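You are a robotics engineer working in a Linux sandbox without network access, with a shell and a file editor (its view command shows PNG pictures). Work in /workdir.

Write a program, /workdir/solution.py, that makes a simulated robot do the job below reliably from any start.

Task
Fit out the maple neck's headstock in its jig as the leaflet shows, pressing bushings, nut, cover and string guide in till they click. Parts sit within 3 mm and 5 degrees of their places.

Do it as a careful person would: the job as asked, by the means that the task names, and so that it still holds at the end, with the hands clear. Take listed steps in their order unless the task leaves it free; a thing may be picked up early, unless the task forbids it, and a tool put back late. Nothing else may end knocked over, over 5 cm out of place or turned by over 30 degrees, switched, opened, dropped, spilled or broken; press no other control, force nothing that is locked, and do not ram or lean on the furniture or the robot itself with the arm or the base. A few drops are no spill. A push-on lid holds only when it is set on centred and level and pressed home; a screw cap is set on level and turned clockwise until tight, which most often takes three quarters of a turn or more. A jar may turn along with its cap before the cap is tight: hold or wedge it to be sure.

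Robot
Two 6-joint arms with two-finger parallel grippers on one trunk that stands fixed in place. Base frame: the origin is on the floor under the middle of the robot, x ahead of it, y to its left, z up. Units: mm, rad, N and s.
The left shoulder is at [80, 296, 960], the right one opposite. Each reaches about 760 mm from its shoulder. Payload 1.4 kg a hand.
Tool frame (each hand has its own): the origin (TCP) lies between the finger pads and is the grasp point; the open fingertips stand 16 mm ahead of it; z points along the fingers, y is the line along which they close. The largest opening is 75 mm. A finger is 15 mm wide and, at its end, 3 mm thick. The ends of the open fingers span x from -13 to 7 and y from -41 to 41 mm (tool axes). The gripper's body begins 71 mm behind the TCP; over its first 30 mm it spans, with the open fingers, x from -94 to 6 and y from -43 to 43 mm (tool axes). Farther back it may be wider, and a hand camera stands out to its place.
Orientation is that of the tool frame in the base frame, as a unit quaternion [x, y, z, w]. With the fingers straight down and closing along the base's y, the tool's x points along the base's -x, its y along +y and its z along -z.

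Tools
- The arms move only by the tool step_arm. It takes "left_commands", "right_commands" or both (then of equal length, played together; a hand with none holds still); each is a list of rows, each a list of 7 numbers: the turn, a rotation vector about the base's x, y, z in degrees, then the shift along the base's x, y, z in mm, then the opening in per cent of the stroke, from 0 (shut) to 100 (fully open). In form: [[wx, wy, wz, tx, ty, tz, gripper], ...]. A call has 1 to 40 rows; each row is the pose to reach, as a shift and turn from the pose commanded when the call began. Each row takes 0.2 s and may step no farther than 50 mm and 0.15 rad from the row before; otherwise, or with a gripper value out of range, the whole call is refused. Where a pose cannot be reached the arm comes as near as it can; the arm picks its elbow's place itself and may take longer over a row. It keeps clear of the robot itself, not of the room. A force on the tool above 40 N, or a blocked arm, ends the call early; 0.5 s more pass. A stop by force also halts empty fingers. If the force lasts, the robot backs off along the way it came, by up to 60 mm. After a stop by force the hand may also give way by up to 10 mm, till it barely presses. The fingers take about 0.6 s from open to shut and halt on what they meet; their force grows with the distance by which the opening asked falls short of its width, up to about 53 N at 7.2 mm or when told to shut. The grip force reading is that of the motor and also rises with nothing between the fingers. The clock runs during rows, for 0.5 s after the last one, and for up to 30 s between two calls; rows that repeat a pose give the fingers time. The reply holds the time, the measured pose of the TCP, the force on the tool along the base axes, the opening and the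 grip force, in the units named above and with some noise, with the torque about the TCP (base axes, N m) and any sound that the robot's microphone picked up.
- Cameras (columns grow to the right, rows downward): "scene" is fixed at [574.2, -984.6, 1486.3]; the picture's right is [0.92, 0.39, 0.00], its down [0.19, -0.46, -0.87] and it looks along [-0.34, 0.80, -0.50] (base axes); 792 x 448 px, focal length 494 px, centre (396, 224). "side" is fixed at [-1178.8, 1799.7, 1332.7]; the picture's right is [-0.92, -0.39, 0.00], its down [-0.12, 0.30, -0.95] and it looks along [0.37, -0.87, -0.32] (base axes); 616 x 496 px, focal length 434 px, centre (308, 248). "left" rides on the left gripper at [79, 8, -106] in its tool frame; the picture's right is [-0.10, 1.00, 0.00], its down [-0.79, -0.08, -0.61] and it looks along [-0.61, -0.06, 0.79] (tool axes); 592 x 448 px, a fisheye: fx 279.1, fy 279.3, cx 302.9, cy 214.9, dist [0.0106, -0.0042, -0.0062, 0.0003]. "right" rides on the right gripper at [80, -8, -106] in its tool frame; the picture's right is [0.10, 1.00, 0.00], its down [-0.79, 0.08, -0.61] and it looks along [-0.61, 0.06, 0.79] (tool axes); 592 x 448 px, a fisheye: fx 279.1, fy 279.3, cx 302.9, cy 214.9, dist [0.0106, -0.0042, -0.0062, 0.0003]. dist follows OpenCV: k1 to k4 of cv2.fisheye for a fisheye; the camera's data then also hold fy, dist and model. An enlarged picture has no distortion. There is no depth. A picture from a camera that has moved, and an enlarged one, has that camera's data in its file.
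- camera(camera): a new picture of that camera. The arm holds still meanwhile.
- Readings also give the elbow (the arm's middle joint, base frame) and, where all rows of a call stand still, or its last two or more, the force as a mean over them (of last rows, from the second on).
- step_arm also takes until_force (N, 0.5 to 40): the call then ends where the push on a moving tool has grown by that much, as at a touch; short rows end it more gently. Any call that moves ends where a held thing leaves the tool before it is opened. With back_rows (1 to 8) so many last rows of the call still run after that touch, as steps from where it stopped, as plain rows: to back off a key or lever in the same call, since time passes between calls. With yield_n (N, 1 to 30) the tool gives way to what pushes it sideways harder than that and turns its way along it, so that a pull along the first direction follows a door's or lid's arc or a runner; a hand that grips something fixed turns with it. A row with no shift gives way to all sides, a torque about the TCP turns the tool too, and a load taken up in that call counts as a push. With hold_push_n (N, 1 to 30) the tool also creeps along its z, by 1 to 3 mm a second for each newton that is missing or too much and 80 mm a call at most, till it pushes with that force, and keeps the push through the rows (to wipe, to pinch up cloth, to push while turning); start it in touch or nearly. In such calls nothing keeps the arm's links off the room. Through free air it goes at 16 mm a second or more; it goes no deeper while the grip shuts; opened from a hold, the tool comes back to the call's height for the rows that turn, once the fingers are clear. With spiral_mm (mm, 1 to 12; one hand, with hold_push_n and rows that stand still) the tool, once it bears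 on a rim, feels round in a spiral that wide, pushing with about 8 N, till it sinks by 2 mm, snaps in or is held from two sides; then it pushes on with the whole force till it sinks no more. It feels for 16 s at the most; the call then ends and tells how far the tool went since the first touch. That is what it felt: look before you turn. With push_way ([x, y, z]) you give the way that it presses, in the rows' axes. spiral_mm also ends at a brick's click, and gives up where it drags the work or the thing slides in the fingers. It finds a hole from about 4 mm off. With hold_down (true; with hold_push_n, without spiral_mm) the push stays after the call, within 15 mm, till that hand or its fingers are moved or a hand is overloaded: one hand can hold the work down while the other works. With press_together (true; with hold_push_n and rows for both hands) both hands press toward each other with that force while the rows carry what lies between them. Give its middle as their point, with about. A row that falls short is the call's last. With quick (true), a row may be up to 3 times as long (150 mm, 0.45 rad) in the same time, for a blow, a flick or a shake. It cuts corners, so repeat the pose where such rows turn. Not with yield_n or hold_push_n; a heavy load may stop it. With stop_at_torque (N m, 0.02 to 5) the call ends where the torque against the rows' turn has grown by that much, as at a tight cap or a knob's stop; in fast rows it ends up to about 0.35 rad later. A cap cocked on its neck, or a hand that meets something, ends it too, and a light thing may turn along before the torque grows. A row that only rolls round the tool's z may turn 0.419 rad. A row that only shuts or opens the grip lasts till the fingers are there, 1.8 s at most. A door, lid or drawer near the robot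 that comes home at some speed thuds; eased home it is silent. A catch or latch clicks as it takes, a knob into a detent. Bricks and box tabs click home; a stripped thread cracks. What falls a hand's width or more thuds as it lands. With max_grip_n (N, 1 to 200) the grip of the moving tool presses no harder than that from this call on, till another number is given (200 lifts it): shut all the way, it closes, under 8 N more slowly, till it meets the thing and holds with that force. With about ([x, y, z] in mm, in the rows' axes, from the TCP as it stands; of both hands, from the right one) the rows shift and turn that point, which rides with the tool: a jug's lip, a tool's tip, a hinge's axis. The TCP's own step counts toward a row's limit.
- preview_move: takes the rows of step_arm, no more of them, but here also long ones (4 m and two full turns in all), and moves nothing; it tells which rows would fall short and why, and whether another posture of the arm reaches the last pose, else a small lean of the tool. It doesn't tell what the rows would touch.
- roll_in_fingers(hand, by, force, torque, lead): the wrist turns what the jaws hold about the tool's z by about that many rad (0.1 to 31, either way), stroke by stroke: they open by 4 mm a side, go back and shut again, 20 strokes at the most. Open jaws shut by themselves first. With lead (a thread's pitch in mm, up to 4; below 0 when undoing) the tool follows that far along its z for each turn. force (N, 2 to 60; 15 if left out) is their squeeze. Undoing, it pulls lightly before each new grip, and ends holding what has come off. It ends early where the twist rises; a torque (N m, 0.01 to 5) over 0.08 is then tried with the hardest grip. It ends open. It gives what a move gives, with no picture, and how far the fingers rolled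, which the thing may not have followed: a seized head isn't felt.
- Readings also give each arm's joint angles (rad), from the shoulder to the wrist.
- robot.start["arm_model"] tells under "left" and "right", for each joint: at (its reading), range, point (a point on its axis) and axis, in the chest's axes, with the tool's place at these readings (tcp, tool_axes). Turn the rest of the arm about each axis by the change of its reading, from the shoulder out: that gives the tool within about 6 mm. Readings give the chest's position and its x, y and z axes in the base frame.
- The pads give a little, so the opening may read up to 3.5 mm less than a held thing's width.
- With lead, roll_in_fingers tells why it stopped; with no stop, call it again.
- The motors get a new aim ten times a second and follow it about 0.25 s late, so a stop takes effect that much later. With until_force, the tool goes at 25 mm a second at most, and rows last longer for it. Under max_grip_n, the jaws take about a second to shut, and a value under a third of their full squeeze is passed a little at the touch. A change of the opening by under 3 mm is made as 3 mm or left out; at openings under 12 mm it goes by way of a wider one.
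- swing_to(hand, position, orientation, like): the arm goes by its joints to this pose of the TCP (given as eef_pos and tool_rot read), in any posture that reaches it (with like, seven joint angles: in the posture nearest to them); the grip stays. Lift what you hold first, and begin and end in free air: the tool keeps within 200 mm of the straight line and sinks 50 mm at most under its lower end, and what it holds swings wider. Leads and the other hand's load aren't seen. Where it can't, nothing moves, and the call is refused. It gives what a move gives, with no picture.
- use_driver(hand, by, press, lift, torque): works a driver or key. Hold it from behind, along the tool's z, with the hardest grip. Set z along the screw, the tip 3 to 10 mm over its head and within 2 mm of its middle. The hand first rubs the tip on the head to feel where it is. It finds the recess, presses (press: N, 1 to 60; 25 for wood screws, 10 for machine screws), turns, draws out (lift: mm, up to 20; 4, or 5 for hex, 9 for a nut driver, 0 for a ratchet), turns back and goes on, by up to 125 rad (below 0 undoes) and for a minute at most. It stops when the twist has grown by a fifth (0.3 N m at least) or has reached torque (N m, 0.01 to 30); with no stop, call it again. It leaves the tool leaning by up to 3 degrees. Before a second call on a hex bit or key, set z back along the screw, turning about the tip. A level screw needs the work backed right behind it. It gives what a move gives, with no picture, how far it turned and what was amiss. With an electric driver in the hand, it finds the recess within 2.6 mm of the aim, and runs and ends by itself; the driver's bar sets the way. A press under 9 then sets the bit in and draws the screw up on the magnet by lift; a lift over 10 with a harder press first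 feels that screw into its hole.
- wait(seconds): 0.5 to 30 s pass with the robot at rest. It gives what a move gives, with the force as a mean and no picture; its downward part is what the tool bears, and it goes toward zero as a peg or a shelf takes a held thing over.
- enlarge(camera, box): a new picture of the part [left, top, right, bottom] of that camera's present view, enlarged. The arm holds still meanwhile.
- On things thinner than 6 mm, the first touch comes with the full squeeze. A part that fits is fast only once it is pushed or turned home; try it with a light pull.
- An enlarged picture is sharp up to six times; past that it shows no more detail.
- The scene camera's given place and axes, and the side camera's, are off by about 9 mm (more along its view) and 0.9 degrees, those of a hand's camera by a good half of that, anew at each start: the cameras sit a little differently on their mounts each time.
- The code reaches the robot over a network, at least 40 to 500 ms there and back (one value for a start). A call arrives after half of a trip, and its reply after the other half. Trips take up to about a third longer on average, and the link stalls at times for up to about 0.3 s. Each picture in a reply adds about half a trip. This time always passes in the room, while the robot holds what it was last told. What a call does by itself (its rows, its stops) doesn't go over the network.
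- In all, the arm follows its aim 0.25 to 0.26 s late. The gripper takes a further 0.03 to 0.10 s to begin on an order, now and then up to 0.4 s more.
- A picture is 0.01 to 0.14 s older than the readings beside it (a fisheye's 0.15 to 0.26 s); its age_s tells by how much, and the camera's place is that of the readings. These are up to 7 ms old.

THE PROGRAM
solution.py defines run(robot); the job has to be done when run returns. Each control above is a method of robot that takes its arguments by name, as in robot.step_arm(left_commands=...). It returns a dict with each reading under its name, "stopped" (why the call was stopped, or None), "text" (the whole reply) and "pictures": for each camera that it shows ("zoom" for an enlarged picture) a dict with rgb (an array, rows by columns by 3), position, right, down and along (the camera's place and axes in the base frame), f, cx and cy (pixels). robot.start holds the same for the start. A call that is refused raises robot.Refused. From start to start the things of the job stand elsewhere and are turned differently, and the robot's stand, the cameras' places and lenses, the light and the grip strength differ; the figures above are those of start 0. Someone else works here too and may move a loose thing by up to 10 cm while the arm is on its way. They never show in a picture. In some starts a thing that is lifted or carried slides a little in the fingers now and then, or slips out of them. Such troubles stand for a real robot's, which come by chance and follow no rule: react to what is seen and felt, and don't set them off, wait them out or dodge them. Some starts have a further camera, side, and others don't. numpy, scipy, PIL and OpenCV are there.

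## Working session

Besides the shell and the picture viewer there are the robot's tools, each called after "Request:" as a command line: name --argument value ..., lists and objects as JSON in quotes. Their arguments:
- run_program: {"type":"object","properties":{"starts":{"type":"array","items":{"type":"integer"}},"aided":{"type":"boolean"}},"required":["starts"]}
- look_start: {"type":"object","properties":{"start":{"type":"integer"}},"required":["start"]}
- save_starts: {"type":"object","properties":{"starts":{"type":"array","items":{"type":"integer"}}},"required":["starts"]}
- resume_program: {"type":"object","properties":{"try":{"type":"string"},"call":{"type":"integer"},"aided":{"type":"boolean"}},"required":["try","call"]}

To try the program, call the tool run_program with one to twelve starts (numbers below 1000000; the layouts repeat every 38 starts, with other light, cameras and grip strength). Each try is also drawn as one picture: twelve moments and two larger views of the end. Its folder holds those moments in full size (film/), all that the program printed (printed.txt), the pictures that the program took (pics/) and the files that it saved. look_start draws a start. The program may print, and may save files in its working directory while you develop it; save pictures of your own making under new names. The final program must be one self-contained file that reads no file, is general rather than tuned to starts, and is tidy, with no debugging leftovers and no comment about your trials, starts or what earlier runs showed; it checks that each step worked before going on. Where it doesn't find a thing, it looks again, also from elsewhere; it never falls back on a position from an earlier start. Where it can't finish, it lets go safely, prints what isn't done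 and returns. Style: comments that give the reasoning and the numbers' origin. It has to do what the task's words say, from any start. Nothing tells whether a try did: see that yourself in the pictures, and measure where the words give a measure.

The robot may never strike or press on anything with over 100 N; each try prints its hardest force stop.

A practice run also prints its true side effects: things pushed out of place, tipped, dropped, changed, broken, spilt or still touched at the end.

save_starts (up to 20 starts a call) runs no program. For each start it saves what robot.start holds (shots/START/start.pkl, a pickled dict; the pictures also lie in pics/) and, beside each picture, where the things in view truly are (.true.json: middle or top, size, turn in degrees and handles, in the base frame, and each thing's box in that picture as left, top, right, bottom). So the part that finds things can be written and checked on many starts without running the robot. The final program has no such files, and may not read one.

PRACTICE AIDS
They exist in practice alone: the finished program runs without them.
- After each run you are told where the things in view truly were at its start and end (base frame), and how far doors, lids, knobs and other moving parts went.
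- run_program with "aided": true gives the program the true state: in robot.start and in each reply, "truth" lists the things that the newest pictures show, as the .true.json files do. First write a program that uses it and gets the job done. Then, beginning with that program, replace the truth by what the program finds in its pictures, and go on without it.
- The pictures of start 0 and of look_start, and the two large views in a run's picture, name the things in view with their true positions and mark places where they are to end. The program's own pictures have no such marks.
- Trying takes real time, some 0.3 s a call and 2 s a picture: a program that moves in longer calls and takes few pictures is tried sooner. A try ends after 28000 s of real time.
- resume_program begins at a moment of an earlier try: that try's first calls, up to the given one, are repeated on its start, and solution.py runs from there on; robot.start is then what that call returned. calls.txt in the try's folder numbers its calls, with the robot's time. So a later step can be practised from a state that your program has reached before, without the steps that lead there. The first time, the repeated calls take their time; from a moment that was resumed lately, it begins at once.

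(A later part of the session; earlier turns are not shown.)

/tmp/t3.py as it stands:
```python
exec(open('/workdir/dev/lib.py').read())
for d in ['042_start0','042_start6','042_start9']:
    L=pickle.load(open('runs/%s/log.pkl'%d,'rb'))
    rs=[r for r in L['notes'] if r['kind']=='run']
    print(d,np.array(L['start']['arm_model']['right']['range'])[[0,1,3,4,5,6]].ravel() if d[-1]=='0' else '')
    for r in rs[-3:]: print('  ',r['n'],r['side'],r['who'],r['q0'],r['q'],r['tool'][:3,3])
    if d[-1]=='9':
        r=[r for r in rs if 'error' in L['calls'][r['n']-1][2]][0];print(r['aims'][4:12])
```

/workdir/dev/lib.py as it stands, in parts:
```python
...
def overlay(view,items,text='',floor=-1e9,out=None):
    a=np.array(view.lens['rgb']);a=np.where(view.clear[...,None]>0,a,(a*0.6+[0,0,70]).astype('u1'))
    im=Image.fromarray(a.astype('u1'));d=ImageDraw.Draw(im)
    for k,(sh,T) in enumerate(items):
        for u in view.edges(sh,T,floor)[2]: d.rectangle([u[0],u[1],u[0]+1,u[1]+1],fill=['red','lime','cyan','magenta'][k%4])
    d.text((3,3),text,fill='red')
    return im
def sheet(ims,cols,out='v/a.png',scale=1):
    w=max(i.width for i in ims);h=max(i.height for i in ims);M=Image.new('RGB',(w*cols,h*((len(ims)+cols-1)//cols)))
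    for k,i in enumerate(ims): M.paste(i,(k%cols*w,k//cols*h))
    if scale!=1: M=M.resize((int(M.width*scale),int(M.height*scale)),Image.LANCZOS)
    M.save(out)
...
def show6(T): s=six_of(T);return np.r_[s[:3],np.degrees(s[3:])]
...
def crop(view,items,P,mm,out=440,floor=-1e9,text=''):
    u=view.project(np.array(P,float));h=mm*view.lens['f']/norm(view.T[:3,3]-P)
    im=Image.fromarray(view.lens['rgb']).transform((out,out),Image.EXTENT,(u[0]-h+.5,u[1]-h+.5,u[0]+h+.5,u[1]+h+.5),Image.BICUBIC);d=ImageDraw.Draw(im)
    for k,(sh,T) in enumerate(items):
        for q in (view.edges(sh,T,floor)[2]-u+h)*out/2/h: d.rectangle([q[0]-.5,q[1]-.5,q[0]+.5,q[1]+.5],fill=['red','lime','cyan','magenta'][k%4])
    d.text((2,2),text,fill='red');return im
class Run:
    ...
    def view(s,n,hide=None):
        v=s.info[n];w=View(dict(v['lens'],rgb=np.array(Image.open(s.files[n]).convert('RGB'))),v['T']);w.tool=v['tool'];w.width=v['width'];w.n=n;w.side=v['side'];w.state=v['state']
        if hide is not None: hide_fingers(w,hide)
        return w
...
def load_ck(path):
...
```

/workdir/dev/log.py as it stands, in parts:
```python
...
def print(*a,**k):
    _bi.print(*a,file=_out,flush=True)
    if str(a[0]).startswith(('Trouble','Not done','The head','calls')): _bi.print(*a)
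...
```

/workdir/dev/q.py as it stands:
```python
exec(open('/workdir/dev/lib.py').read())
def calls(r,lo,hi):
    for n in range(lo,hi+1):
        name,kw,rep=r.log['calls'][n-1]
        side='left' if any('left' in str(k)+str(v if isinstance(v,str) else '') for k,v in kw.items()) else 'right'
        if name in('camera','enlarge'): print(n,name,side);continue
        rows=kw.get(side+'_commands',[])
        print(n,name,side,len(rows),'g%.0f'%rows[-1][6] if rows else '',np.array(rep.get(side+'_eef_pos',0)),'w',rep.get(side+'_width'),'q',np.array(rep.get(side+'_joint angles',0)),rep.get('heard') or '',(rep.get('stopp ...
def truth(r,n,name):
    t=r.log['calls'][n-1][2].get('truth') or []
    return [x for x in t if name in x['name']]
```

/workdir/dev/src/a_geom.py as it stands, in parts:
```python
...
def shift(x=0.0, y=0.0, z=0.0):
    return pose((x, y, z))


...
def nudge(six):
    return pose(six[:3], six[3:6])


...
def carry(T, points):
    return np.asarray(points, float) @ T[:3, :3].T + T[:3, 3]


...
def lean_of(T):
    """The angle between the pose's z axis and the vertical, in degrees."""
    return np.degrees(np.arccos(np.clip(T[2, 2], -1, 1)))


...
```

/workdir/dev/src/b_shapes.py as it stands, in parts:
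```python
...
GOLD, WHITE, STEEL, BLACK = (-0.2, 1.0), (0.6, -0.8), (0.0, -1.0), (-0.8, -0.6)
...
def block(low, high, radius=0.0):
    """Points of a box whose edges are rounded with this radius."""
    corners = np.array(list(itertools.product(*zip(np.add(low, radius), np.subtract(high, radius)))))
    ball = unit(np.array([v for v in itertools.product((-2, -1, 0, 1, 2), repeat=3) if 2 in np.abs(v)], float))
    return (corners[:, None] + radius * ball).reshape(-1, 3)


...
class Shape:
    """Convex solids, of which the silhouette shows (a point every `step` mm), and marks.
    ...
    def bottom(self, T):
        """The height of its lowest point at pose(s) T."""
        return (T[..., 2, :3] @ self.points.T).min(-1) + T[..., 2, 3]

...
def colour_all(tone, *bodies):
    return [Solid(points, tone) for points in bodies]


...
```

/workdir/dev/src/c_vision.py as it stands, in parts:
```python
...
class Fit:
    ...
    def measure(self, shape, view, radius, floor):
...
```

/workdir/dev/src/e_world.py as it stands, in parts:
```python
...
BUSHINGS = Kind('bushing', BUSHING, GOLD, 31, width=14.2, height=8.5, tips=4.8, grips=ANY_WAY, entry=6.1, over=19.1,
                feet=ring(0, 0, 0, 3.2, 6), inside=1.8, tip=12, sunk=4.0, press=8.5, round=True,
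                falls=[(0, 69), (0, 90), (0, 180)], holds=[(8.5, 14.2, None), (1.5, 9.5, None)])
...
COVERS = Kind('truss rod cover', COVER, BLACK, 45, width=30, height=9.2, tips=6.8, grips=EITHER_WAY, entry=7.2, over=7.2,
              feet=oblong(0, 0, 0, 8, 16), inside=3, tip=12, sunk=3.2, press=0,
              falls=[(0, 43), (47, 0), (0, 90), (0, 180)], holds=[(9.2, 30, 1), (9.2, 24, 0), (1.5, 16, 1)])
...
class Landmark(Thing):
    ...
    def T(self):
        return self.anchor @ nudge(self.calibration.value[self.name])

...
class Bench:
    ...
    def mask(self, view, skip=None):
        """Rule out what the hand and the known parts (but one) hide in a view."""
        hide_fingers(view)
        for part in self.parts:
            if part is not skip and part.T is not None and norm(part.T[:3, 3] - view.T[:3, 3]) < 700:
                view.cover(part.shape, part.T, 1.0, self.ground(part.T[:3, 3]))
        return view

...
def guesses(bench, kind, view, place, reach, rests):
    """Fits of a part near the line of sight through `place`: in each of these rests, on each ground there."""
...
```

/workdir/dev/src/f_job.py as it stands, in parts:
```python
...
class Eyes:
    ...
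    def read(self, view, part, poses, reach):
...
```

```bash
cd /workdir; cat dev/src/c_vision.py; ls runs | tail -30
```

```text
# --------------------------------------------------------------------------- seeing

def to_pixels(lens, points):
    """Pixel places of points given in the camera's frame; (0, 0) is the first pixel's middle."""
    x, y, z = np.moveaxis(points, -1, 0)
    if 'dist' in lens:
        radius = np.hypot(x, y) + 1e-9
        angle = np.arctan2(radius, z)
        gain = angle * np.polyval(np.r_[lens['dist'][::-1], 1], angle ** 2) / radius
    else:
        gain = 1 / np.maximum(z, 1e-3)
    return np.stack([lens['cx'] + lens['f'] * gain * x, lens['cy'] + lens.get('fy', lens['f']) * gain * y], -1) - 0.5


def sample(image, pixels):
    return cv2.remap(image, pixels.astype('f4'), None, cv2.INTER_LINEAR)


def tones(rgb):
    """Lightness and yellowness as logarithms, which keep their contrast in a shadow."""
    return np.stack([np.log(rgb.mean(-1) + 40) * 1.4,
                     np.log((rgb[..., :2].mean(-1) + 12) / (rgb[..., 2] + 12)) * 1.2], -1)


class View:
    """A picture, the pose of the camera that took it, and the mask of its usable pixels."""

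    def __init__(self, picture, T):
        self.lens, self.T = picture, T
        self.rgb = cv2.GaussianBlur(picture['rgb'].astype('f4'), (0, 0), 0.7)
        self.uncover()

    def uncover(self):
        self.clear = np.zeros(self.rgb.shape[:2], 'u1')
        self.clear[4:-4, 4:-4] = 1

    def project(self, points):
        return to_pixels(self.lens, carry(inv(self.T), points))

    def cover(self, shape, T, margin=1.0, floor=-np.inf):
        """Rule out the pixels that a shape hides (above `floor`), and `margin` mm round them."""
        for solid in shape.solids:
            points = carry(T, solid.outline(carry(inv(T), self.T[:3, 3]), 3.0)[0])
            points = points[carry(inv(self.T), points)[:, 2] > 20]  # the rest lies far outside the picture
            if len(points) < 3 or points[:, 2].max() < floor:
                continue
            points[:, 2] = np.maximum(points[:, 2], floor)
            scale = self.lens['f'] / norm(points.mean(0) - self.T[:3, 3])
            outline = cv2.convexHull(np.clip(self.project(points), -9000, 9000).round().astype('i4'))
            cv2.fillConvexPoly(self.clear, outline, 0)
            cv2.polylines(self.clear, [outline], True, 0, int(2 * margin * scale) + 1)

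    def edges(self, shape, T, floor=-np.inf):
        """The shape's edges that should show here: points, tones, pixels, outward normals."""
        points, way, tone = shape.edges(carry(inv(T), self.T[:3, 3]))
        world = carry(T, points)
        pixels = self.project(world)
        along = unit(self.project(carry(T, points + 0.01 * way)) - pixels)
        keep = (sample(self.clear, np.clip(pixels, -9, 9000)[None])[0] > 0) & (world[:, 2] > floor)
        distance = norm(world - self.T[:3, 3])
        keep &= distance < 2.5 * distance[keep].min(initial=np.inf)  # the far ones of a slanting view blur together
        return points[keep], tone[keep], pixels[keep], along[keep][:, ::-1] * (-1, 1)


def find_edges(view, pixels, normals, tone, reach):
    """For each pixel, how far along its normal the nearest good edge lies, and how strong it is."""
    stride = np.maximum(reach / 12, 0.5)[:, None]
    offsets = np.arange(-16, 17) * stride
    line = pixels[:, None] + offsets[..., None] * normals[:, None]
    along = normals[:, None, ::-1] * (-1, 1) * np.maximum(stride, 0.8)[..., None]
    rgb = np.mean([sample(view.rgb, line + k * along) for k in range(-2, 3)], 0, float)
    # A logarithm would pull a blurred edge toward its dark side, so its tangent is used here.
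    mean = rgb.mean(1, keepdims=True)
    profile = (tones(mean + 0.01 * (rgb - mean)) - tones(mean)) * 100
    drop = (profile[:, :-4] + profile[:, 1:-3] - profile[:, 3:-1] - profile[:, 4:]) / 2
    plain = norm(drop)
    known = np.any(tone, axis=1)[:, None]
    strength = np.where(known, 0.75 * np.maximum((drop * tone[:, None]).sum(-1), 0) + 0.25 * plain, plain)
    strength *= sample(view.clear, line[:, 2:-2]) > 0
    left, middle, right = strength[:, :-2], strength[:, 1:-1], strength[:, 2:]
    peak = offsets[:, 3:-3] + 0.5 * stride * (left - right) / np.minimum(left + right - 2 * middle, -1e-6)
    merit = np.sqrt(middle) * (middle >= np.maximum(left, right)) * np.exp(-(peak / reach[:, None]) ** 2)
    pick = np.arange(len(pixels)), merit.argmax(1)
    return peak[pick], middle[pick] * (merit[pick] > 0)


class Fit:
    """A shape's pose from its edges in the views, starting at T, which is known to within `spread`.

    T: the pose found. info: what the pictures alone tell of it (inverse covariance of a nudge in
    the shape's frame). support: the share of the expected edges that are there. count: their number.
    """

    def __init__(self, shape, views, T, spread, reach=2.0, floor=-np.inf, frame=None):
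        # `spread` holds in `frame`, if one is given. The 7th unknown: edges that all lie a little outside.
        local = np.eye(4) if frame is None else inv(frame) @ T
        about = np.eye(7)
        about[:3, :3] = about[3:6, 3:6] = local[:3, :3]
        about[:3, 3:6] = np.cross(local[:3, 3], local[:3, :3].T).T
        prior = about.T @ np.diag(np.r_[spread, 0.1] ** -2.0) @ about
        self.T, self.info, self.support, self.count = T, np.zeros((6, 6)), 0.0, 0
        for radius in np.geomspace(reach, 0.5, 5).tolist() + [0.5]:
            rows = [self.measure(shape, view, radius, floor) for view in views]
            slope, miss, strength = (np.concatenate(column) for column in zip(*rows))
            if len(miss) < 8:
                return
            drift = np.r_[six_of(inv(T) @ self.T), 0]
            step = np.zeros(7)
            for _ in range(6):
                rest = miss - slope @ step
                # Edges are good to about 0.06 mm, but neighbours err alike: 40 count in full at most.
                weight = (strength / (strength + 0.08)) ** 2 / (1 + (3 * rest / radius) ** 2) ** 2
                weight *= min(1, 40 / len(miss)) / (0.06 * radius / 0.5) ** 2
                info = slope.T @ (slope * weight[:, None])
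                step = np.linalg.solve(info + prior, slope.T @ (weight * miss) - prior @ drift)
            self.T = self.T @ nudge(step)
        self.info = info[:6, :6] - np.outer(info[6, :6], info[6, :6]) / (info[6, 6] + prior[6, 6])
        self.support = np.mean((np.abs(miss - slope @ step) < 0.25) & (strength > 0.05))
        self.count = len(miss)

    @property
    def merit(self):
        """Edges found less edges missed, to compare poses that show different edges."""
        return self.count * (2 * self.support - 1)

    def measure(self, shape, view, radius, floor):
        points, tone, pixels, normals = view.edges(shape, self.T, floor)
        if not len(points):
            return np.zeros((0, 7)), np.zeros(0), np.zeros(0)
        moved = view.project(carry(self.T, points[:, None] + 0.01 * np.eye(3))) - pixels[:, None]
        pull = (moved * normals[:, None]).sum(-1) / 0.01  # pixels along the normal for each mm
        scale = norm(pull)
        offset, strength = find_edges(view, pixels, normals, tone, np.maximum(radius * scale, 2.0))
        slope = np.c_[pull, np.cross(points, pull), scale] / scale[:, None]
        return slope, offset / scale, strength


def search(shape, view, poses, reach, grain=1.0, floor=-np.inf):
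    """Slide the shape level, up to `reach` mm from each of the poses (which share one place).

    Gives the best pose and the share of the shape's edges that it explains. The picture is
    resampled on a level plane, `grain` mm a pixel, where sliding is a correlation.
    """
    eye = view.T[:3, 3]
    drawn = []
    for T in poses:
        points, way, tone = shape.edges(carry(inv(T), eye))
        middle = np.array(view.clear.shape[::-1]) / 2
        keep = (np.abs(view.project(carry(T, points)) - middle) < 1.2 * middle).all(1)
        keep &= (carry(T, points)[:, 2] > floor) & (unit(eye - carry(T, points))[:, 2] > 0.15)  # not seen edge-on
        if keep.sum() < 8:
            return poses[0], 0.0
        drawn.append((carry(T, points[keep]), carry(T, (points + 0.01 * way)[keep]), tone[keep]))
    level = np.median(drawn[0][0][:, 2])

    def flatten(points):
        return (eye + (points - eye) * (level - eye[2]) / (points[:, 2:] - eye[2]))[:, :2] / grain

    every = flatten(np.vstack([d[0] for d in drawn]))
    low, pad = np.floor(every.min(0)).astype(int), int(reach / grain)
    size = np.ceil(every.max(0)).astype(int) - low + 1
    x, y = np.meshgrid(*(np.arange(a - pad, a + n + pad) * grain for a, n in zip(low, size)), indexing='ij')
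    pixels = np.clip(view.project(np.dstack([x, y, np.full(x.shape, level)])), -9, 9000)
    blur = 0.4 * grain * view.lens['f'] / norm(drawn[0][0].mean(0) - eye)
    image = cv2.GaussianBlur(tones(sample(cv2.GaussianBlur(view.rgb, (0, 0), blur), pixels)), (0, 0), 1.0)
    clear = cv2.erode(sample(view.clear, pixels), np.ones((5, 5), 'u1')).astype('f4')
    gx, gy = np.gradient(image, axis=(0, 1))
    # Every clear edge counts alike, so that a faint outline that fits beats a bright one that doesn't.
    gain = clear / np.sqrt((gx ** 2 + gy ** 2).sum(-1) + 0.04 ** 2)
    gx, gy = gx * gain[..., None], gy * gain[..., None]
    fields = [*np.moveaxis(np.dstack([gx, gy]), -1, 0), (gx ** 2 - gy ** 2).sum(-1), (2 * gx * gy).sum(-1), clear]
    best, found = -1.0, poses[0]
    for T, (points, ahead, tone) in zip(poses, drawn):
        place = flatten(points)
        tx, ty = unit(flatten(ahead) - place).T
        plain = ~np.any(tone, axis=1)
        weights = [*(-ty * tone.T), *(tx * tone.T), plain * (ty ** 2 - tx ** 2), plain * -2 * tx * ty, tx * 0 + 1]
        sums = []
        for field, weight in zip(fields, weights):
            stamp = np.zeros(size, 'f4')
            np.add.at(stamp, tuple((place.round().astype(int) - low).T), weight)
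            sums.append(cv2.matchTemplate(field.astype('f4'), stamp, cv2.TM_CCORR) if weight.any() else 0)
        score = sum(sums[:-1]) / np.maximum(sums[-1], min(0.7 * len(place), 200))
        if score.max() > best:
            i, j = np.unravel_index(score.argmax(), score.shape)
            best, found = score.max(), shift((i - pad) * grain, (j - pad) * grain) @ T
    return found, best


def spots(view, centre, reach, tone, size):
    """Places within `reach` of `centre`, at its height, where a patch under `size` mm has this tone."""
    x, y = np.meshgrid(*(np.arange(c - reach, c + reach) for c in centre[:2]), indexing='ij')
    places = np.dstack([x, y, np.full(x.shape, centre[2])])
    pixels = np.clip(view.project(places), -9, 9000)
    image = (tones(sample(view.rgb, pixels)) @ tone).astype('f4')
    clear = cv2.erode(sample(view.clear, pixels), np.ones((5, 5), 'u1')) > 0
    image[~clear] = np.median(image[clear]) if clear.any() else 0
    disc = cv2.getStructuringElement(cv2.MORPH_ELLIPSE, (size, size))
    image = cv2.GaussianBlur(cv2.morphologyEx(image, cv2.MORPH_TOPHAT, disc), (0, 0), size / 7)
    peaks = (image >= cv2.dilate(image, disc)) & (image > 0.12) & clear
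    return places[peaks][np.argsort(-image[peaks])]
042_start6
042_start9
043_start3
044_start0
044_start12
044_start13
044_start14
044_start15
044_start16
044_start18
044_start19
044_start2
044_start3
044_start6
044_start9
045_start9
046_start15
047_start1
047_start10
047_start11
047_start17
047_start38
047_start4
047_start41
047_start5
047_start50
047_start57
047_start7
047_start8
048_start41
```

```bash
cd /workdir; cat dev/src/d_arm.py
```

```text
# --------------------------------------------------------------------------- calibration

class Sighting:
    def __init__(self, names, miss, root):
        self.names, self.miss, self.root, self.slopes = names, miss, root, None

    def rest(self):
        """What the sighting still misses by, in standard deviations."""
        return self.root @ self.miss()


class Calibration:
    """Least squares over everything the hand cameras have seen of the neck, the jig and the fingers.

    The arms read some mm and degrees off, differently at each start. The unknowns are named
    blocks of numbers: each arm's errors and the poses of the things that serve as landmarks.
    """

    def __init__(self):
        self.value, self.prior, self.sightings = {}, {}, []

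    def add(self, name, mean, spread):
        self.value[name] = np.array(mean, float)
        self.prior[name] = np.array(mean, float), np.array(spread, float)

    def slopes(self, names, miss):
        base, columns = miss(), []
        for name in names:
            value = self.value[name]
            for k in range(len(value)):
                value[k] += 1e-4
                columns.append((miss() - base) / 1e-4)
                value[k] -= 1e-4
        return np.array(columns).T

    def observe(self, names, miss, covariance):
        """`miss()` should be zero, within `covariance`, once the blocks `names` are right."""
        self.sightings.append(Sighting(names, miss, np.linalg.inv(np.linalg.cholesky(covariance))))
        for sighting in self.sightings[-8:]:  # older ones' slopes have settled
            sighting.slopes = self.slopes(sighting.names, sighting.rest)
        ends = dict(zip(self.value, np.cumsum([len(v) for v in self.value.values()])))
        index = {name: np.arange(end - len(self.value[name]), end) for name, end in ends.items()}
        mean, spread = (np.concatenate(column) for column in zip(*self.prior.values()))
        for round_ in range(4):
            normal = np.diag(spread ** -2)
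            pull = (mean - np.concatenate(list(self.value.values()))) / spread ** 2
            for sighting in self.sightings:
                where, rest = np.concatenate([index[name] for name in sighting.names]), sighting.rest()
                # A sighting that stays far off (a bad fit) loses its say.
                weight = 1 if round_ == 0 and sighting is self.sightings[-1] else 1 / (1 + (rest @ rest / 25) ** 2)
                normal[np.ix_(where, where)] += weight * sighting.slopes.T @ sighting.slopes
                pull[where] -= weight * sighting.slopes.T @ rest
            step = np.linalg.solve(normal, pull)
            for name in self.value:
                self.value[name] += step[index[name]]
        return norm(self.sightings[-1].rest())


# --------------------------------------------------------------------------- the arms

def hand_at(place, tilt=0.0, yaw=0.0, lean=0.0):
    """A tool pose: fingers down and closing along y, tilted outward, leaning sideways, then turned."""
    return shift(*place) @ spin(z=yaw) @ spin(x=lean) @ spin(y=180 - tilt)


class Arm:
    """One arm with its camera. Poses given to it and read from it are true ones, as calibrated."""

    JOINTS = [0, 1, 3, 4, 5, 6]  # the third of the seven listed joints is a dummy
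    # Measured by moving each joint to and fro: a joint stops this far (rad) short of its aim,
    FRICTION = np.array([4.3, 20, 9, 9, 8.3, 7.3]) / 1000
    DROOP = np.array([0, 3.2, 3, 0.4, 0, 0]) / 1000  # and its weight carries it this much farther down.
    STIFFNESS = np.array([80, 80, 80, 10, 10, 10])  # N m / rad, from pressing on the bench

    def __init__(self, robot, side, calibration):
        self.robot, self.side, self.calibration = robot, side, calibration
        start, model = robot.start, robot.start['arm_model'][side]
        chest = shift(*start['chest position'])
        self.home = np.array(model['at'])[self.JOINTS]
        self.limits = np.array(model['range'])[self.JOINTS]
        self.limits[2, 0] = 0.24  # here the elbow is stretched out
        self.pivots = carry(chest, model['point'])[self.JOINTS]
        self.axes = unit(np.array(model['axis'])[self.JOINTS])
        self.twists = np.zeros((6, 4, 4))  # each joint's motion as a matrix, for Rodrigues' formula
        self.twists[:, :3, :3] = np.cross(np.eye(3), self.axes[:, None])
        self.twists[:, :3, 3] = np.cross(self.pivots, self.axes)
        self.tool_home = chest @ pose(model['tcp'], Rotation.from_matrix(np.transpose(model['tool_axes'])).as_rotvec())
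        self.q = self.q_aim = self.home
        self.aim = None  # the pose last commanded, in the robot's own terms; None while unknown
        self.sense = np.zeros(6)  # which way each joint moved last
        self.opening, self.load, self.force = 75.0, 0.0, np.zeros(3)  # mm, N, N
        self.held = None  # the pose, in the tool's frame, of what the hand holds
        self.part, self.pinched = None, 0.0  # that part, and the opening that was read on it
        self.clicked = False
        self.partner = None  # the other arm
        self.take(start)
        self.lens = start['pictures'][side]
        axes = Rotation.from_matrix(np.transpose([self.lens[k] for k in ('right', 'down', 'along')]))
        self.mount = inv(self.forward(self.q)[0]) @ pose(self.lens['position'], axes.as_rotvec())
        # The errors: joint zeros, sag for each 100 mm of lever, play, the base's pose, the camera's.
        calibration.add(side, np.r_[[0] * 6, 0, 2, -0.5, 4, 4, 0, -2.8, -0.8, -0.3, 0, -1, -1, [0] * 12] / 1000,
                        np.r_[[0.03] * 6, [0.002] * 6, [0.001] * 6, 4, 4, 10, 0.02, 0.02, 0.005, [5] * 3, [0.015] * 3])

    # ---- the robot's own model

    def forward(self, q):
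        """The tool's pose at these joint angles (one set or many), and how it moves with each joint."""
        angle = (q - self.home)[..., None, None]
        links = np.eye(4) + np.sin(angle) * self.twists + (1 - np.cos(angle)) * (self.twists @ self.twists)
        chain = np.stack(list(itertools.accumulate(np.moveaxis(links, -3, 0), np.matmul)), -3)
        T = chain[..., 5, :, :] @ self.tool_home
        axes = (chain[..., :3, :3] @ self.axes[..., None])[..., 0]
        pivots = (chain[..., :3, :3] @ self.pivots[..., None])[..., 0] + chain[..., :3, 3]
        return T, np.swapaxes(np.concatenate([np.cross(axes, T[..., None, :3, 3] - pivots), axes], -1), -1, -2)

    def inverse(self, T, q=None, within=0.05):
        """Joint angles that come `within` so many mm of the pose(s), starting from `q`; NaN where there are none."""
        if q is None:
            out = T[..., :2, 3] - self.pivots[0, :2]
            bearing = np.arctan2(out[..., 1], out[..., 0])
            roll = wrap(bearing - np.arctan2(-T[..., 0, 1], T[..., 1, 1]), 2 * np.pi)
            side = self.axes[0, 2]  # the left arm's angles count the other way round
            q = np.stack(np.broadcast_arrays(side * bearing, 0.6, 1.4, 0.9, np.pi / 2, side * roll), -1)
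        weight = np.repeat([1, 200], 3)
        for _ in range(25):
            now, jacobian = self.forward(q)
            miss, jacobian = gap(now, T) * weight, jacobian * weight[:, None]
            if np.all(norm(miss) < 0.01):
                break
            across = np.swapaxes(jacobian, -1, -2)
            damping = (1 + 80 * norm(miss))[..., None, None] * np.eye(6)  # keeps it steady where the pose is out of reach
            q = q + np.linalg.solve(across @ jacobian + damping, across @ miss[..., None])[..., 0]
            q = np.clip(q, *(self.limits + (-0.1, 0.1)).T)  # true angles may lie beyond the read ones
        return np.where(norm(miss)[..., None] < within, q, np.nan)

    # ---- the calibrated model

    def slip(self, q, sense):
        """How far the true joint angles lie from the readings `q`."""
        zero, sag, play = self.calibration.value[self.side][:18].reshape(3, 6)
        T, jacobian = self.forward(q)
        middle = T[..., :3, :3] @ (-44, 0, -100)  # of the hand, whose weight bends the arm
        lever = jacobian[..., 4, :] * middle[..., :1] - jacobian[..., 3, :] * middle[..., 1:2] - jacobian[..., 2, :]
        return zero + sag * lever / 100 + play * sense

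    def base(self):
        shoulder = shift(*self.pivots[0])
        return shoulder @ nudge(self.calibration.value[self.side][18:24]) @ inv(shoulder)

    def camera_mount(self):
        return self.mount @ nudge(self.calibration.value[self.side][24:])

    def state(self):
        """The joint readings, and toward which side the motors pull."""
        # No weight loads the base joint, so it stays on the side of its play that it last moved to.
        return self.q, np.r_[self.sense[0], np.tanh((self.q_aim - self.q) / 0.003)[1:]]

    def tool(self, state=None):
        q, sense = state or self.state()
        return self.base() @ self.forward(q + self.slip(q, sense))[0]

    def camera(self, state=None):
        return self.tool(state) @ self.camera_mount()

    def angles(self, T, within=0.05):
        """True joint angles for true pose(s); NaN if out of reach."""
        return self.inverse(inv(self.base()) @ T, within=within)

    def room(self, T):
        """How far (rad) the joints would stay from their stops at the pose(s); below 0 if out of reach."""
        q = np.nan_to_num(self.angles(T), nan=9.0)
        q = q - self.slip(q, 0)
        # Two more things count as stops. With the elbow under 0.5 rad the hand lies several mm off its
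        # reading. With the wrist within 175 mm of the arm's base, the camera may meet that base.
        wrist = norm((T @ (0, 0, -115, 1))[..., :2] - self.pivots[0, :2])
        return np.min([*np.moveaxis(np.minimum(q - self.limits[:, 0], self.limits[:, 1] - q), -1, 0),
                       q[..., 2] - 0.5, (wrist - 175) / 100], 0)

    # ---- moving

    def call(self, control, **arguments):
        try:
            reply = getattr(self.robot, control)(**arguments)
        except self.robot.Refused as refusal:
            raise Failure(f'{control} was refused: {refusal}') from None
        self.clicked |= any(sound in str(reply.get('heard')) for sound in ('snap', 'click'))
        return reply

    def take(self, reply):
        read = pose(reply[self.side + '_eef_pos'], Rotation.from_quat(reply[self.side + '_tool_rot']).as_rotvec())
        coarse = np.array(reply[self.side + '_joint angles'])[self.JOINTS]
        fine = self.inverse(read, coarse)  # the pose is read finer than the angles are
        self.q = coarse if np.isnan(fine[0]) else fine
        self.width = reply[self.side + '_width']

    def swing(self, q):
        """Go to joint readings `q` by the robot's own planner. The commanded pose is known afterward."""
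        T = self.forward(q)[0]
        self.take(self.call('swing_to', hand=self.side, position=T[:3, 3].tolist(), like=np.insert(q, 2, 0).tolist(),
                            orientation=Rotation.from_matrix(T[:3, :3]).as_quat().tolist()))
        self.aim, self.q_aim = T, q

    def aims(self, path, force=(0, 0, 0), point=(0, 0, 0)):
        """The joint aims that make the arm run through true joint angles `path` in spite of its friction.

        On top of that it bears its load, and pushes with `force` (N) at `point` (tool frame).
        """
        path, far = np.array(path), self.q + self.slip(*self.state())
        senses = []
        for q in path:
            back = (q - far) * self.sense < -0.0015
            self.sense = np.where(back | (self.sense == 0), np.sign(q - far), self.sense)
            far = np.where((q - far) * self.sense > 0, q, far)
            senses.append(self.sense)
        T, jacobian = self.forward(path)
        force = np.broadcast_to(force, (len(path), 3))
        self.force, force = force[-1], force + (0, 0, self.load)
        wrench = np.c_[force, np.cross(T[:, :3, :3] @ point, force)]
        bend = (wrench[:, None] @ jacobian)[:, 0] / 1000 / self.STIFFNESS
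        aims = path - self.slip(path, np.array(senses)) + self.FRICTION * senses - self.DROOP + bend
        return list(np.clip(aims, *(self.limits + (0.01, -0.01)).T))

    def through(self, poses):
        """True joint angles for a list of poses, or for the nearest ones where these are just out of reach."""
        path = self.angles(np.array(poses), within=15)
        if np.isnan(path).any():
            raise Failure(f'the {self.side} arm cannot reach {poses[-1][:3, 3].round()}')
        return list(path)

    def line(self, start, goal, step):
        return self.through(between(start, goal, step))

    def way_to(self, goal, height):
        """True joint angles that rise to `height`, cross over and come down to the goal."""
        here = self.tool()
        above = [raised(T, max(0, height - T[2, 3])) for T in (here, goal)]
        up, down = self.line(here, above[0], 15), self.line(above[1], goal, 15)
        over = self.through(above[1:])[0]
        across = np.linspace(up[-1], over - (0.015, 0, 0, 0, 0, 0), 60)  # the base always comes from one side
        way = gap(*(self.forward(q)[0] for q in (across[:-1], across[1:])))
        count = int(max(norm(way[:, :3]).sum() / 35, norm(way[:, 3:]).sum() / 0.12)) + 2
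        across = np.linspace(across[0], across[-1], count)
        T, jacobian = self.forward(across)
        # Joints that move evenly let the hand sink midway. The shoulder makes up for it.
        across[:, 1] += (np.linspace(T[0, 2, 3], T[-1, 2, 3], count) - T[:, 2, 3]) / jacobian[:, 2, 1]
        return [*up, *across, across[-1], over, *down]  # the corners come twice, as the arm would cut them

    def rows(self, aims):
        """Rows for step_arm that command these joint aims, and the poses they stand for."""
        poses = self.forward(np.array(aims))[0]
        way = gap(self.aim, poses)
        opening = np.full(len(way), np.clip(self.opening / 0.75, 0, 100))
        return np.c_[np.degrees(way[:, 3:]), way[:, :3], opening].tolist(), poses

    def run(self, aims):
        run_arms({self: aims})

    def move(self, goal, step=20.0):
        aims = self.aims(self.line(self.tool(), goal, step))
        self.run(aims + aims[-1:] * 3)

    def travel(self, goal, height):
        aims = self.aims(self.way_to(goal, height))
        self.run(aims + aims[-1:] * 3)

    def land(self, goal, point, within, rise=6.0):
        """Come down on a pose till `point` (tool frame) stops about `within` mm (level, upright) of its place.

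        The joints stick and slip, so small corrections don't work: each landing is off by about
        1 mm at random, and the remedy is another landing. The hand rocks by 2 degrees on the
        way, so that every joint moves and takes up its play.
        """
        place, bias = carry(goal, point), np.zeros(3)
        rocks = np.array([shift(*place + (0, 0, rise)) @ pose(turn=turn) @ shift(*-place) @ goal
                          for turn in itertools.product((-0.03, 0, 0.03), repeat=3)])
        travel = np.nan_to_num(self.angles(goal) - self.angles(rocks))
        rock = rocks[np.minimum(travel[:, 0], np.abs(travel).min(1)).argmax()]  # the base comes from its usual side
        for count in range(1, 15):
            above = shift(*bias) @ rock
            aims = self.aims(self.line(self.tool(), above, 12) + self.through([above])
                             + self.line(above, shift(*bias) @ goal, 4))
            self.run(aims + aims[-1:])
            miss = place - carry(self.tool(), point)
            print('   land', count, miss, bias) if count == 14 else None  # DEV
            if np.all((norm(miss[:2]), abs(miss[2])) < np.multiply(within, 0.9 + 0.1 * count)):
                print('   land', count, miss, bias)  # DEV
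                return
            bias = np.clip(bias + miss / min(count + 0.5, 4), -3.5, 3.5)
        raise Failure(f'the {self.side} hand is kept from its place')

    def push(self, goal, force, point, rows=4):
        """Move toward a pose while the force (N) at `point` (tool frame) changes to `force`, and keep it."""
        forces = np.linspace(self.force, force, rows + 1)[1:]
        aims = self.aims(self.through(between(self.tool(), goal, count=rows)), forces, point)
        self.run(aims + aims[-1:])

    def ease(self):
        """Take the push off, without moving."""
        self.force = np.zeros(3)
        self.run(list(np.linspace(self.q_aim, self.q, 3)[1:]))

    def grip(self, opening):
        self.opening = opening
        self.run([self.q_aim])

    # ---- looking

    def look(self, points=None):
        """A picture: the camera's whole view, or the part that holds `points`, enlarged."""
        T = self.camera()
        if points is None:
            picture = self.call('camera', camera=self.side)['pictures'][self.side]
        else:
            pixels = to_pixels(self.lens, carry(inv(T), points))
            size = self.lens['rgb'].shape[1::-1]
            half = np.clip(np.ptp(pixels, axis=0).max() / 2, 40, 170)
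            middle = np.clip((pixels.min(0) + pixels.max(0)) / 2, half, np.array(size) - half)
            box = np.r_[middle - half, middle + half].tolist()
            picture = self.call('enlarge', camera=self.side, box=box)['pictures']['zoom']
        view = View(picture, T)
        view.arm, view.state, view.tool, view.width = self, self.state(), self.tool(), self.width
        return view

    def mount_miss(self, seen):
        return six_of(self.camera_mount() @ seen)

    def sight_fingers(self):
        """Learn where the camera sits from the fingertips, which must stand against a light ground."""
        shape = fingers(round(self.width, 1))
        view = self.look(carry(self.tool(), [(0, side * (self.width / 2 + 12), 0) for side in (-1, 1)]))
        view.T = self.camera_mount()
        fit = Fit(shape, [view], np.eye(4), (3, 3, 3, 0.02, 0.02, 0.02), 3.0)
        if fit.support > 0.6:
            covariance = np.linalg.inv(fit.info + np.eye(6) * 1e-3) + np.diag([0.1] * 3 + [0.005] * 3) ** 2
            self.calibration.observe([self.side], functools.partial(self.mount_miss, inv(view.T) @ fit.T), covariance)
        return fit


def run_arms(plans):
    """Command each arm's joint aims (lists of one length), one to a row."""
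    plans = {arm: np.array([arm.q_aim, *aims]) for arm, aims in plans.items()}
    ways = np.array([gap(*(arm.forward(q)[0] for q in (aims[:-1], aims[1:]))) for arm, aims in plans.items()])
    turns = np.array([np.abs(np.diff(aims, axis=0)).max(1) for aims in plans.values()])
    # A row may step 50 mm and 0.15 rad.
    counts = np.max([norm(ways[..., :3]) / 45, norm(ways[..., 3:]) / 0.135, turns / 0.25], (0, 1)).astype(int) + 1
    plans = {arm: np.vstack([np.linspace(a, b, count + 1)[1:] for a, b, count in zip(aims, aims[1:], counts)])
             for arm, aims in plans.items()}
    for first in range(0, counts.sum(), 40):
        commands = {}
        for arm, aims in plans.items():
            commands[arm.side + '_commands'], poses = arm.rows(aims[first:first + 40])
            arm.next_aim = poses[-1], aims[first:first + 40][-1]
        reply = arm.call('step_arm', **commands)
        for arm in plans:
            arm.take(reply)
            arm.aim, arm.q_aim = arm.next_aim
        if reply['stopped'] or 'out of reach' in reply['text']:
            for arm in arm, arm.partner:  # a stop changes the commanded poses of both
                arm.take(reply)
                arm.swing(arm.aims([arm.q + arm.slip(*arm.state())])[0])
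            raise Stopped(f"a move was stopped: {reply['stopped'] or 'out of reach'}")


def hide_fingers(view, margin=1.5):
    view.cover(fingers(round(view.width, 1)), view.tool, margin)
    view.cover(PALM, view.tool)
    return view
```

```bash
cd /workdir; ls runs/048_start41; tail -20 runs/048_start41/dev.txt; cat dev/index.py; cat dev/stat.py; cat dev/mis.py; cat dev/ed.py; cat dev/t3.py
```

```text
calls.txt
film
film.png
pics
printed.txt
solution.py
# index of checkpoints: robot time at the checkpoint's call -> file
import glob,re,pickle,json,sys,os
idx=json.load(open('/workdir/dev/ck.json')) if os.path.exists('/workdir/dev/ck.json') else {}
for d in sorted(sum([glob.glob('/workdir/runs/%s*'%a) for a in sys.argv[1:]],[])):
    L=pickle.load(open(d+'/log.pkl','rb'))
    for k,n in re.findall(r'== checkpoint (\w+) call (\d+)',open(d+'/dev.txt').read()):
        n=int(n);m=n
        while 'right_eef_pos' not in L['calls'][m-1][2]: m-=1
        r=L['calls'][m-1][2];idx['%s/ck_%s.pkl'%(d,k)]=list(r['right_eef_pos'])+list(r['left_eef_pos'])+list(L['start']['right_eef_pos'])
        print(os.path.basename(d),k,n,m,end='; ')
    print()
json.dump(idx,open('/workdir/dev/ck.json','w'))
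import sys,glob,re
for d in sorted(sum([glob.glob('/workdir/runs/%s*'%a) for a in sys.argv[1:]],[])):
    try: L=open(d+'/dev.txt').read().split('\n')
    except FileNotFoundError: L=open(d+'/printed.txt').read().split('\n')
    out=[];cur=None;notes=[]
    for l in L:
        if l.startswith('move '):
            k=l.split()[1][0]+('' if 'True' in l else '>');cur=[k.replace('m','h').replace('t','c').replace('s','g'),0,''];out.append(cur)
        elif l.startswith('neck grip right'): cur=['N',0,''];out.append(cur)
        elif l.startswith('   sink') or l.startswith('   miss'): cur[1]+=1
        elif l.startswith('   press') and 'True' in l: cur[2]+='@'+l.split()[1]
        elif 'SLID' in l: cur[2]+='s'
        elif 'MISHAP' in l:
            notes.append(l[7:90])
            if cur: cur[2]+='!'
        elif l.startswith(('Stopped','Trouble','Not done','Traceback','The headstock','calls ')): notes.append(l[:110])
    print(d.split('/')[-1],' '.join('%s%s%s'%(k,n or '',x) for k,n,x in out));print('      ',' | '.join(notes[-8:]))
import sys,glob
d=glob.glob('/workdir/runs/'+sys.argv[1])[0];a,b=int(sys.argv[2]),int(sys.argv[3]);mx=int(sys.argv[4]) if len(sys.argv)>4 else 99
L=open(d+'/dev.txt').read().split('\n');last=-1;k=0
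for i,l in enumerate(L):
    if 'MISHAP' in l:
        k+=1
        if k>mx: break
        for j in range(max(last+1,i-a),min(len(L),i+b+1)): print(j,L[j][:170]);last=j
        print('--')
def edit(p,*pairs):
    p='/workdir/dev/src/'+p if '/' not in p else p
    s=open(p).read()
    for a,b in pairs:
        if isinstance(a,tuple):
            i=s.index(a[0]);j=s.index(a[1],i) if a[1] else len(s);s=s[:i]+b+s[j:]
        else:
            assert s.count(a)==1,(p,a,s.count(a))
            s=s.replace(a,b)
    open(p,'w').write(s)
import sys; sys.path.insert(0,'dev')
from ortho import *
np.set_printoptions(precision=2,suppress=True,linewidth=170)
for h in ('right','left'):
    vs=[v for v in V if v['h']==h]
    A=[];b=[];W=[];Q=[]
    K=Kin(st,h)
    for v in vs:
        Rt=R.from_quat(v['r'][h+'_tool_rot']).as_matrix();A.append(np.c_[Rt,np.eye(3)]);b.append(v['p']-v['r'][h+'_eef_pos']);W.append(Rt.T@v['R'])
    x=np.linalg.lstsq(np.vstack(A),np.concatenate(b),rcond=None)[0];print(h,x,(np.array(A)@x-b).std(0))
    m=R.from_matrix(W).mean();print((R.from_matrix(W)*m.inv()).as_rotvec().std(0)*1e3, m.as_matrix().T.round(4).tolist())
    for v in vs:
        q0=np.array(v['r'][h+'_joint angles'])[[0,1,3,4,5,6]]
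        q,e=K.ik(np.array(v['r'][h+'_eef_pos']),R.from_quat(v['r'][h+'_tool_rot']).as_matrix(),q0)
        Rt=v['R']@m.as_matrix().T
        q2,e=K.ik(v['p']-Rt@x[:3],Rt,q0)
        Q.append(np.r_[q-q0,q2-q0]*1e3)
    print(np.mean(Q,0),'\n',np.std(Q,0))
print(st['arm_model']['right'])
for s in range(6):
    t=pickle.load(open(f'shots/{s}/start.pkl','rb'))
    for h in ('right','left'):
        c=t['pictures'][h];Rt=R.from_quat(t[h+'_tool_rot']).as_matrix();print(s,h,Rt.T@(c['position']-t[h+'_eef_pos']),np.round(Rt.T@c['along'],3).tolist(),np.round(Rt.T@c['right'],3).tolist(),c['f'],c['cx'],c['cy'],c['rgb'].shape,t['chest position'],t['arm_model'][h]['point'][0],t['arm_model'][h]['axis'][0])tail: cannot open 'runs/048_start41/dev.txt' for reading: No such file or directory
```

```bash
cd /workdir; cat runs/048_start41/printed.txt | tail; cat > dev/t5.py <<'E'
exec(open('/workdir/dev/q.py').read())
def world(d,ck):
    job=load_ck(d+'/ck_%d.pkl'%ck)
    for p in job.bench.parts: p.last=p.bound=None
    return job
def tryit(d,ck,n,kind,place,reach=14):
    r=Run(d);job=world(d,ck);b=job.bench
    for p in b.parts:
        if p.T is not None and p.kind is kind and p.seat is None: p.T=None
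    v=r.view(n);b.mask(v)
    t=time.time();fs=guesses(b,kind,v,np.array(place,float),reach,kind.rests)
    print(d,n,kind.name,'%.1fs'%(time.time()-t))
    for f in fs[:5]: print('  ',carry(f.T,kind.middle),'lean %.0f'%lean_of(f.T),'%.2f %d merit %.0f'%(f.support,f.count,f.merit))
    return overlay(v,[(kind.shape,f.T) for f in fs[:1]],'%s %d'%(d[-8:],n))
if __name__=='__main__':
    r=Run('runs/047_start4');print([n for n in r.info if 540<n<600])
    r=Run('runs/047_start10');print([n for n in r.info if 650<n<700])
    r=Run('runs/047_start41');print([n for n in r.info if 300<n<360])
    r=Run('runs/047_start8');print([n for n in r.info if 300<n<400])
    for d in (4,10,41,8): print(sorted(glob.glob('runs/047_start%d/ck*'%d)))
E
python3 dev/t5.py
```

```text
27 20.2
23 17.0
20 14.1
17 14.1
0 2.9
[551, 552, 553, 554, 555, 556, 557, 558, 559, 562, 563, 564, 565, 566, 567, 568, 569, 572, 573, 574, 575, 576, 577, 578, 579, 580, 581, 584, 585, 586, 587, 588, 589, 590, 591, 594, 595, 596, 597, 598, 599]
[654, 662, 666, 667, 668, 669, 670, 671, 672, 673, 674, 675, 676, 678, 679, 680, 681, 682, 683, 684, 685, 687, 697, 698, 699]
[302, 305, 321, 328, 336, 342, 357]
[317, 331, 346, 362, 377, 392, 394, 396]
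['runs/047_start4/ck_1.pkl', 'runs/047_start4/ck_2.pkl', 'runs/047_start4/ck_3.pkl']
['runs/047_start10/ck_1.pkl', 'runs/047_start10/ck_2.pkl', 'runs/047_start10/ck_3.pkl', 'runs/047_start10/ck_4.pkl', 'runs/047_start10/ck_5.pkl']
['runs/047_start41/ck_1.pkl', 'runs/047_start41/ck_2.pkl', 'runs/047_start41/ck_3.pkl']
['runs/047_start8/ck_1.pkl', 'runs/047_start8/ck_2.pkl', 'runs/047_start8/ck_3.pkl']
```

```bash
cd /workdir; cat > dev/t6.py <<'E'
__name__='x'
exec(open('/workdir/dev/t5.py').read())
def centre(d,n,z):
    v=Run(d).view(n);h,w=v.clear.shape;ray=v.T[:3,:3]@np.array([(w/2-v.lens['cx'])/v.lens['f'],(h/2-v.lens['cy'])/v.lens['f'],1]);return v.T[:3,3]+ray*(z-v.T[2,3])/ray[2]
ims=[]
for d,ck,n,kind,z in [(4,3,552,BUSHINGS,752),(4,3,563,BUSHINGS,752),(10,5,662,COVERS,748),(10,5,667,COVERS,752),(10,5,679,COVERS,752),(8,3,392,BUSHINGS,790),(8,3,394,BUSHINGS,790),(41,3,321,BUSHINGS,752)]:
    d='runs/047_start%d'%d
    ims.append(tryit(d,ck,n,kind,centre(d,n,z),20))
sheet(ims,4,scale=.75)
E
python3 dev/t6.py
```

```text
runs/047_start4 552 bushing 0.3s
   [362.04   1.71 745.86] lean 69 0.93 206 merit 178
   [358.95  -0.3  747.63] lean 96 0.54 158 merit 12
   [363.5    0.18 746.45] lean 180 0.57 76 merit 10
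   [360.93   0.46 744.25] lean 0 0.49 171 merit -5
runs/047_start4 563 bushing 0.3s
   [361.15   2.7  745.85] lean 69 0.99 199 merit 197
   [360.58   1.9  749.14] lean 143 0.95 154 merit 138
   [358.21  -0.11 747.98] lean 102 0.55 159 merit 17
   [360.77   0.23 744.25] lean 0 0.40 176 merit -34
runs/047_start10 662 truss rod cover 1.2s
   [354.38 -29.84 745.92] lean 43 0.67 183 merit 61
   [346.44 -31.57 752.  ] lean 90 0.39 137 merit -31
   [353.34 -29.59 748.11] lean 173 0.35 164 merit -48
   [348.88 -28.43 748.82] lean 47 0.35 188 merit -56
   [347.76 -28.95 744.6 ] lean 0 0.32 187 merit -69
runs/047_start10 667 truss rod cover 0.9s
   [355.4  -29.66 745.93] lean 43 0.63 204 merit 52
   [356.14 -30.04 746.4 ] lean 180 0.61 136 merit 30
   [351.81 -29.98 752.  ] lean 90 0.52 187 merit 7
   [352.39 -29.76 745.36] lean 10 0.49 187 merit -5
   [354.06 -29.15 748.82] lean 47 0.21 200 merit -116
runs/047_start10 679 truss rod cover 0.7s
   [356.13 -29.9  745.93] lean 43 0.61 192 merit 44
   [354.7  -30.43 746.07] lean 15 0.54 187 merit 15
   [358.13 -29.21 750.03] lean 163 0.54 187 merit 15
   [355.06 -27.9  748.82] lean 47 0.36 197 merit -55
   [357.25 -29.22 752.  ] lean 90 0.31 214 merit -80
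runs/047_start8 392 bushing 0.5s
   [ 467.61 -309.42  789.25] lean 0 0.93 167 merit 143
   [ 469.21 -308.37  792.06] lean 175 0.86 102 merit 74
   [ 470.39 -308.15  790.86] lean 69 0.57 181 merit 25
   [ 465.64 -310.58  793.19] lean 106 0.53 144 merit 10
runs/047_start8 394 bushing 0.2s
   [ 479.84 -265.96  789.24] lean 0 0.79 122 merit 70
   [ 482.8  -266.25  791.18] lean 58 0.72 144 merit 62
   [ 482.29 -266.86  791.45] lean 180 0.77 78 merit 42
   [ 477.5  -265.11  792.78] lean 103 0.47 152 merit -10
runs/047_start41 321 bushing 0.5s
   [498.4  364.42 756.23] lean 0 0.97 156 merit 146
   [500.98 364.4  758.23] lean 51 0.74 178 merit 84
   [496.62 366.09 760.01] lean 115 0.76 136 merit 72
   [501.34 362.31 758.47] lean 180 0.67 82 merit 28
```

View /workdir/v/a.png

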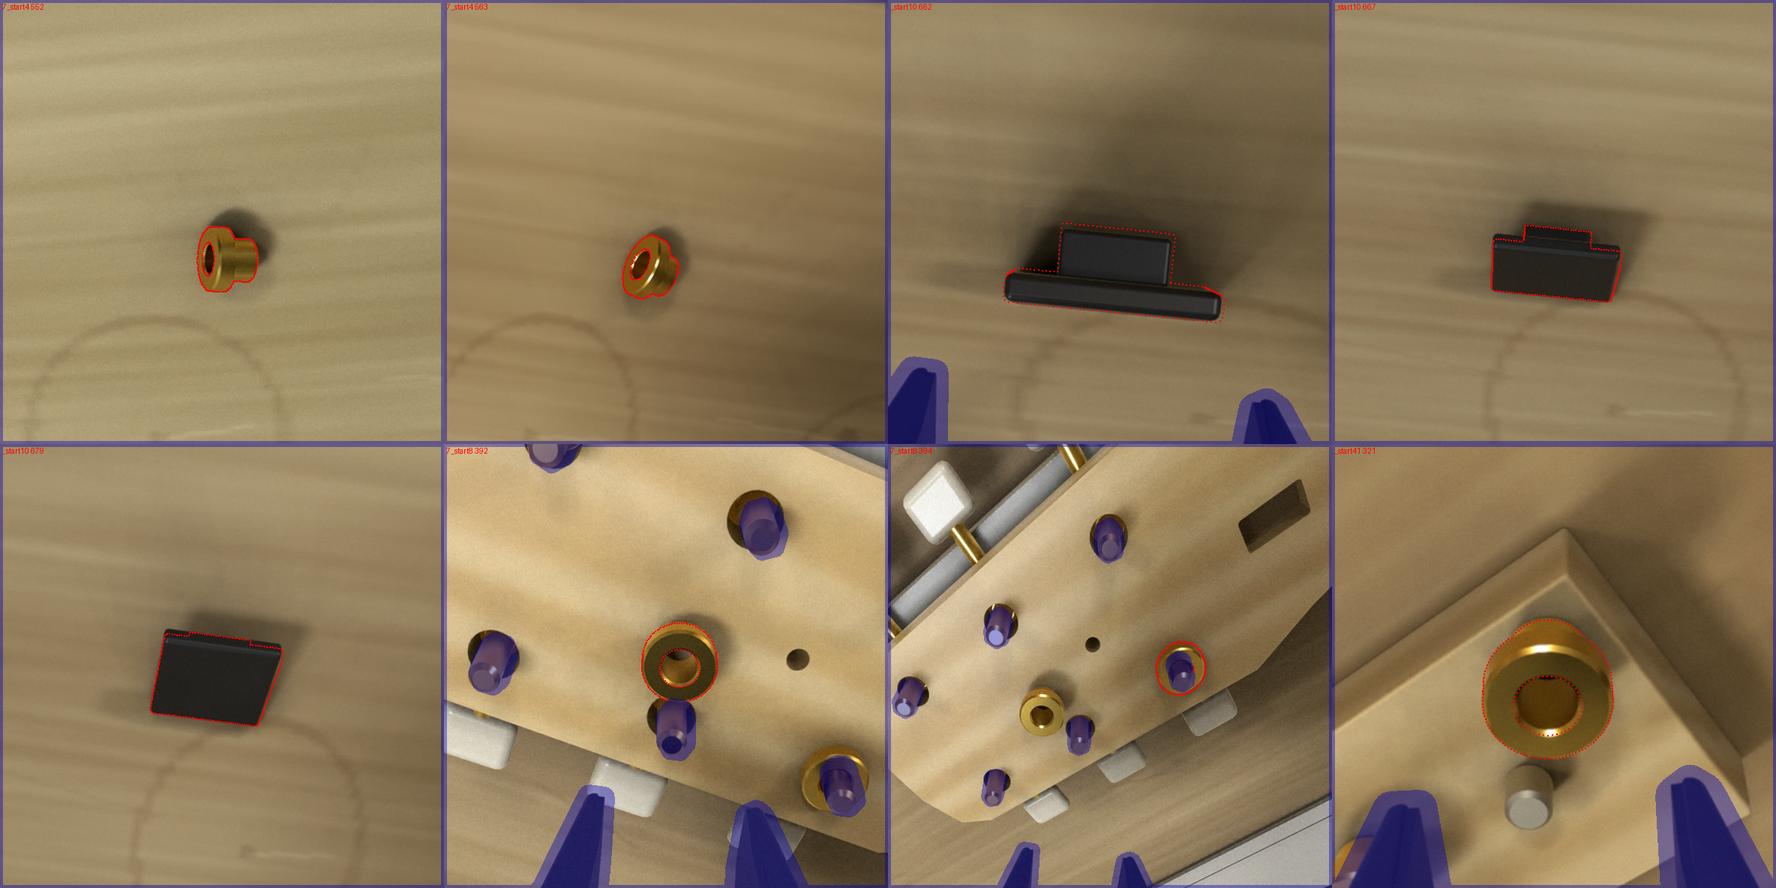

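```bash
cd /workdir; cat > dev/t7.py <<'E'
__name__='x'
exec(open('/workdir/dev/t5.py').read())
d='runs/047_start10';r=Run(d);job=world(d,5);b=job.bench
vs=[r.view(n,1.5) for n in (662,667,679)]
T0=guesses(b,COVERS,vs[0],np.array([354,-30,746.]),14,COVERS.rests)[0].T
print(show6(T0));print([ (x['name'],{k:v for k,v in x.items() if k not in('name','box')}) for x in truth(r,662,'cover')])
def build(p):
    sh=Shape(colour_all(BLACK, block((-p.a, -p.b, p.c), (p.a, p.b, p.d), p.r), block((-p.e, -p.f, 0), (p.e, p.f, p.c+.5), 0.4)), step=0.6)
    T=T0@nudge([p.x,p.y,p.z,p.u/30,p.v/30,p.w/30])
    off=[np.eye(4),shift(p.x1,p.y1,0),shift(p.x2,p.y2,0)]
    return lambda i:[(sh,off[i]@T)]
p0=dict(a=12,b=15,c=7.3,d=11,r=.8,e=4,f=8,x=0,y=0,z=0,u=0,v=0,w=0,x1=0,y1=0,x2=0,y2=0)
P=measure(build,p0,vs,fixed=('r','b'),reaches=(2,1.5,1,.6,.4,.3))
it=build(P);print(show6(it(0)[0][1]),lean_of(it(0)[0][1]),it(0)[0][0].bottom(it(0)[0][1]))
sheet([crop(v,it(i),carry(T0,(0,0,6)),25,560) for i,v in enumerate(vs)],3)
E
python3 dev/t7.py
```

```text
[351.25 -29.83 742.55   0.12  42.89  -0.16]
[('truss rod cover', {'centre': [365.0, -33.0, 746.0], 'size': [30.0, 24.0, 11.0], 'yaw': -90.0, 'tilt': 38, 'foot_top_z': [735.0, 758.0]})]
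515 pts med 0.020 a=11.93 c=6.83 d=10.61 e=4.10(0.2) f=7.76 x=0.77(0.5) y=-0.12 z=0.99 u=-0.02 v=-1.86(0.1) w=-0.02 x1=-0.18(0.2) y1=0.16 x2=0.72(0.3) y2=-0.50
[352.49 -29.95 742.75   0.07  39.34  -0.18] 39.3409679617306 740.313663316413
```

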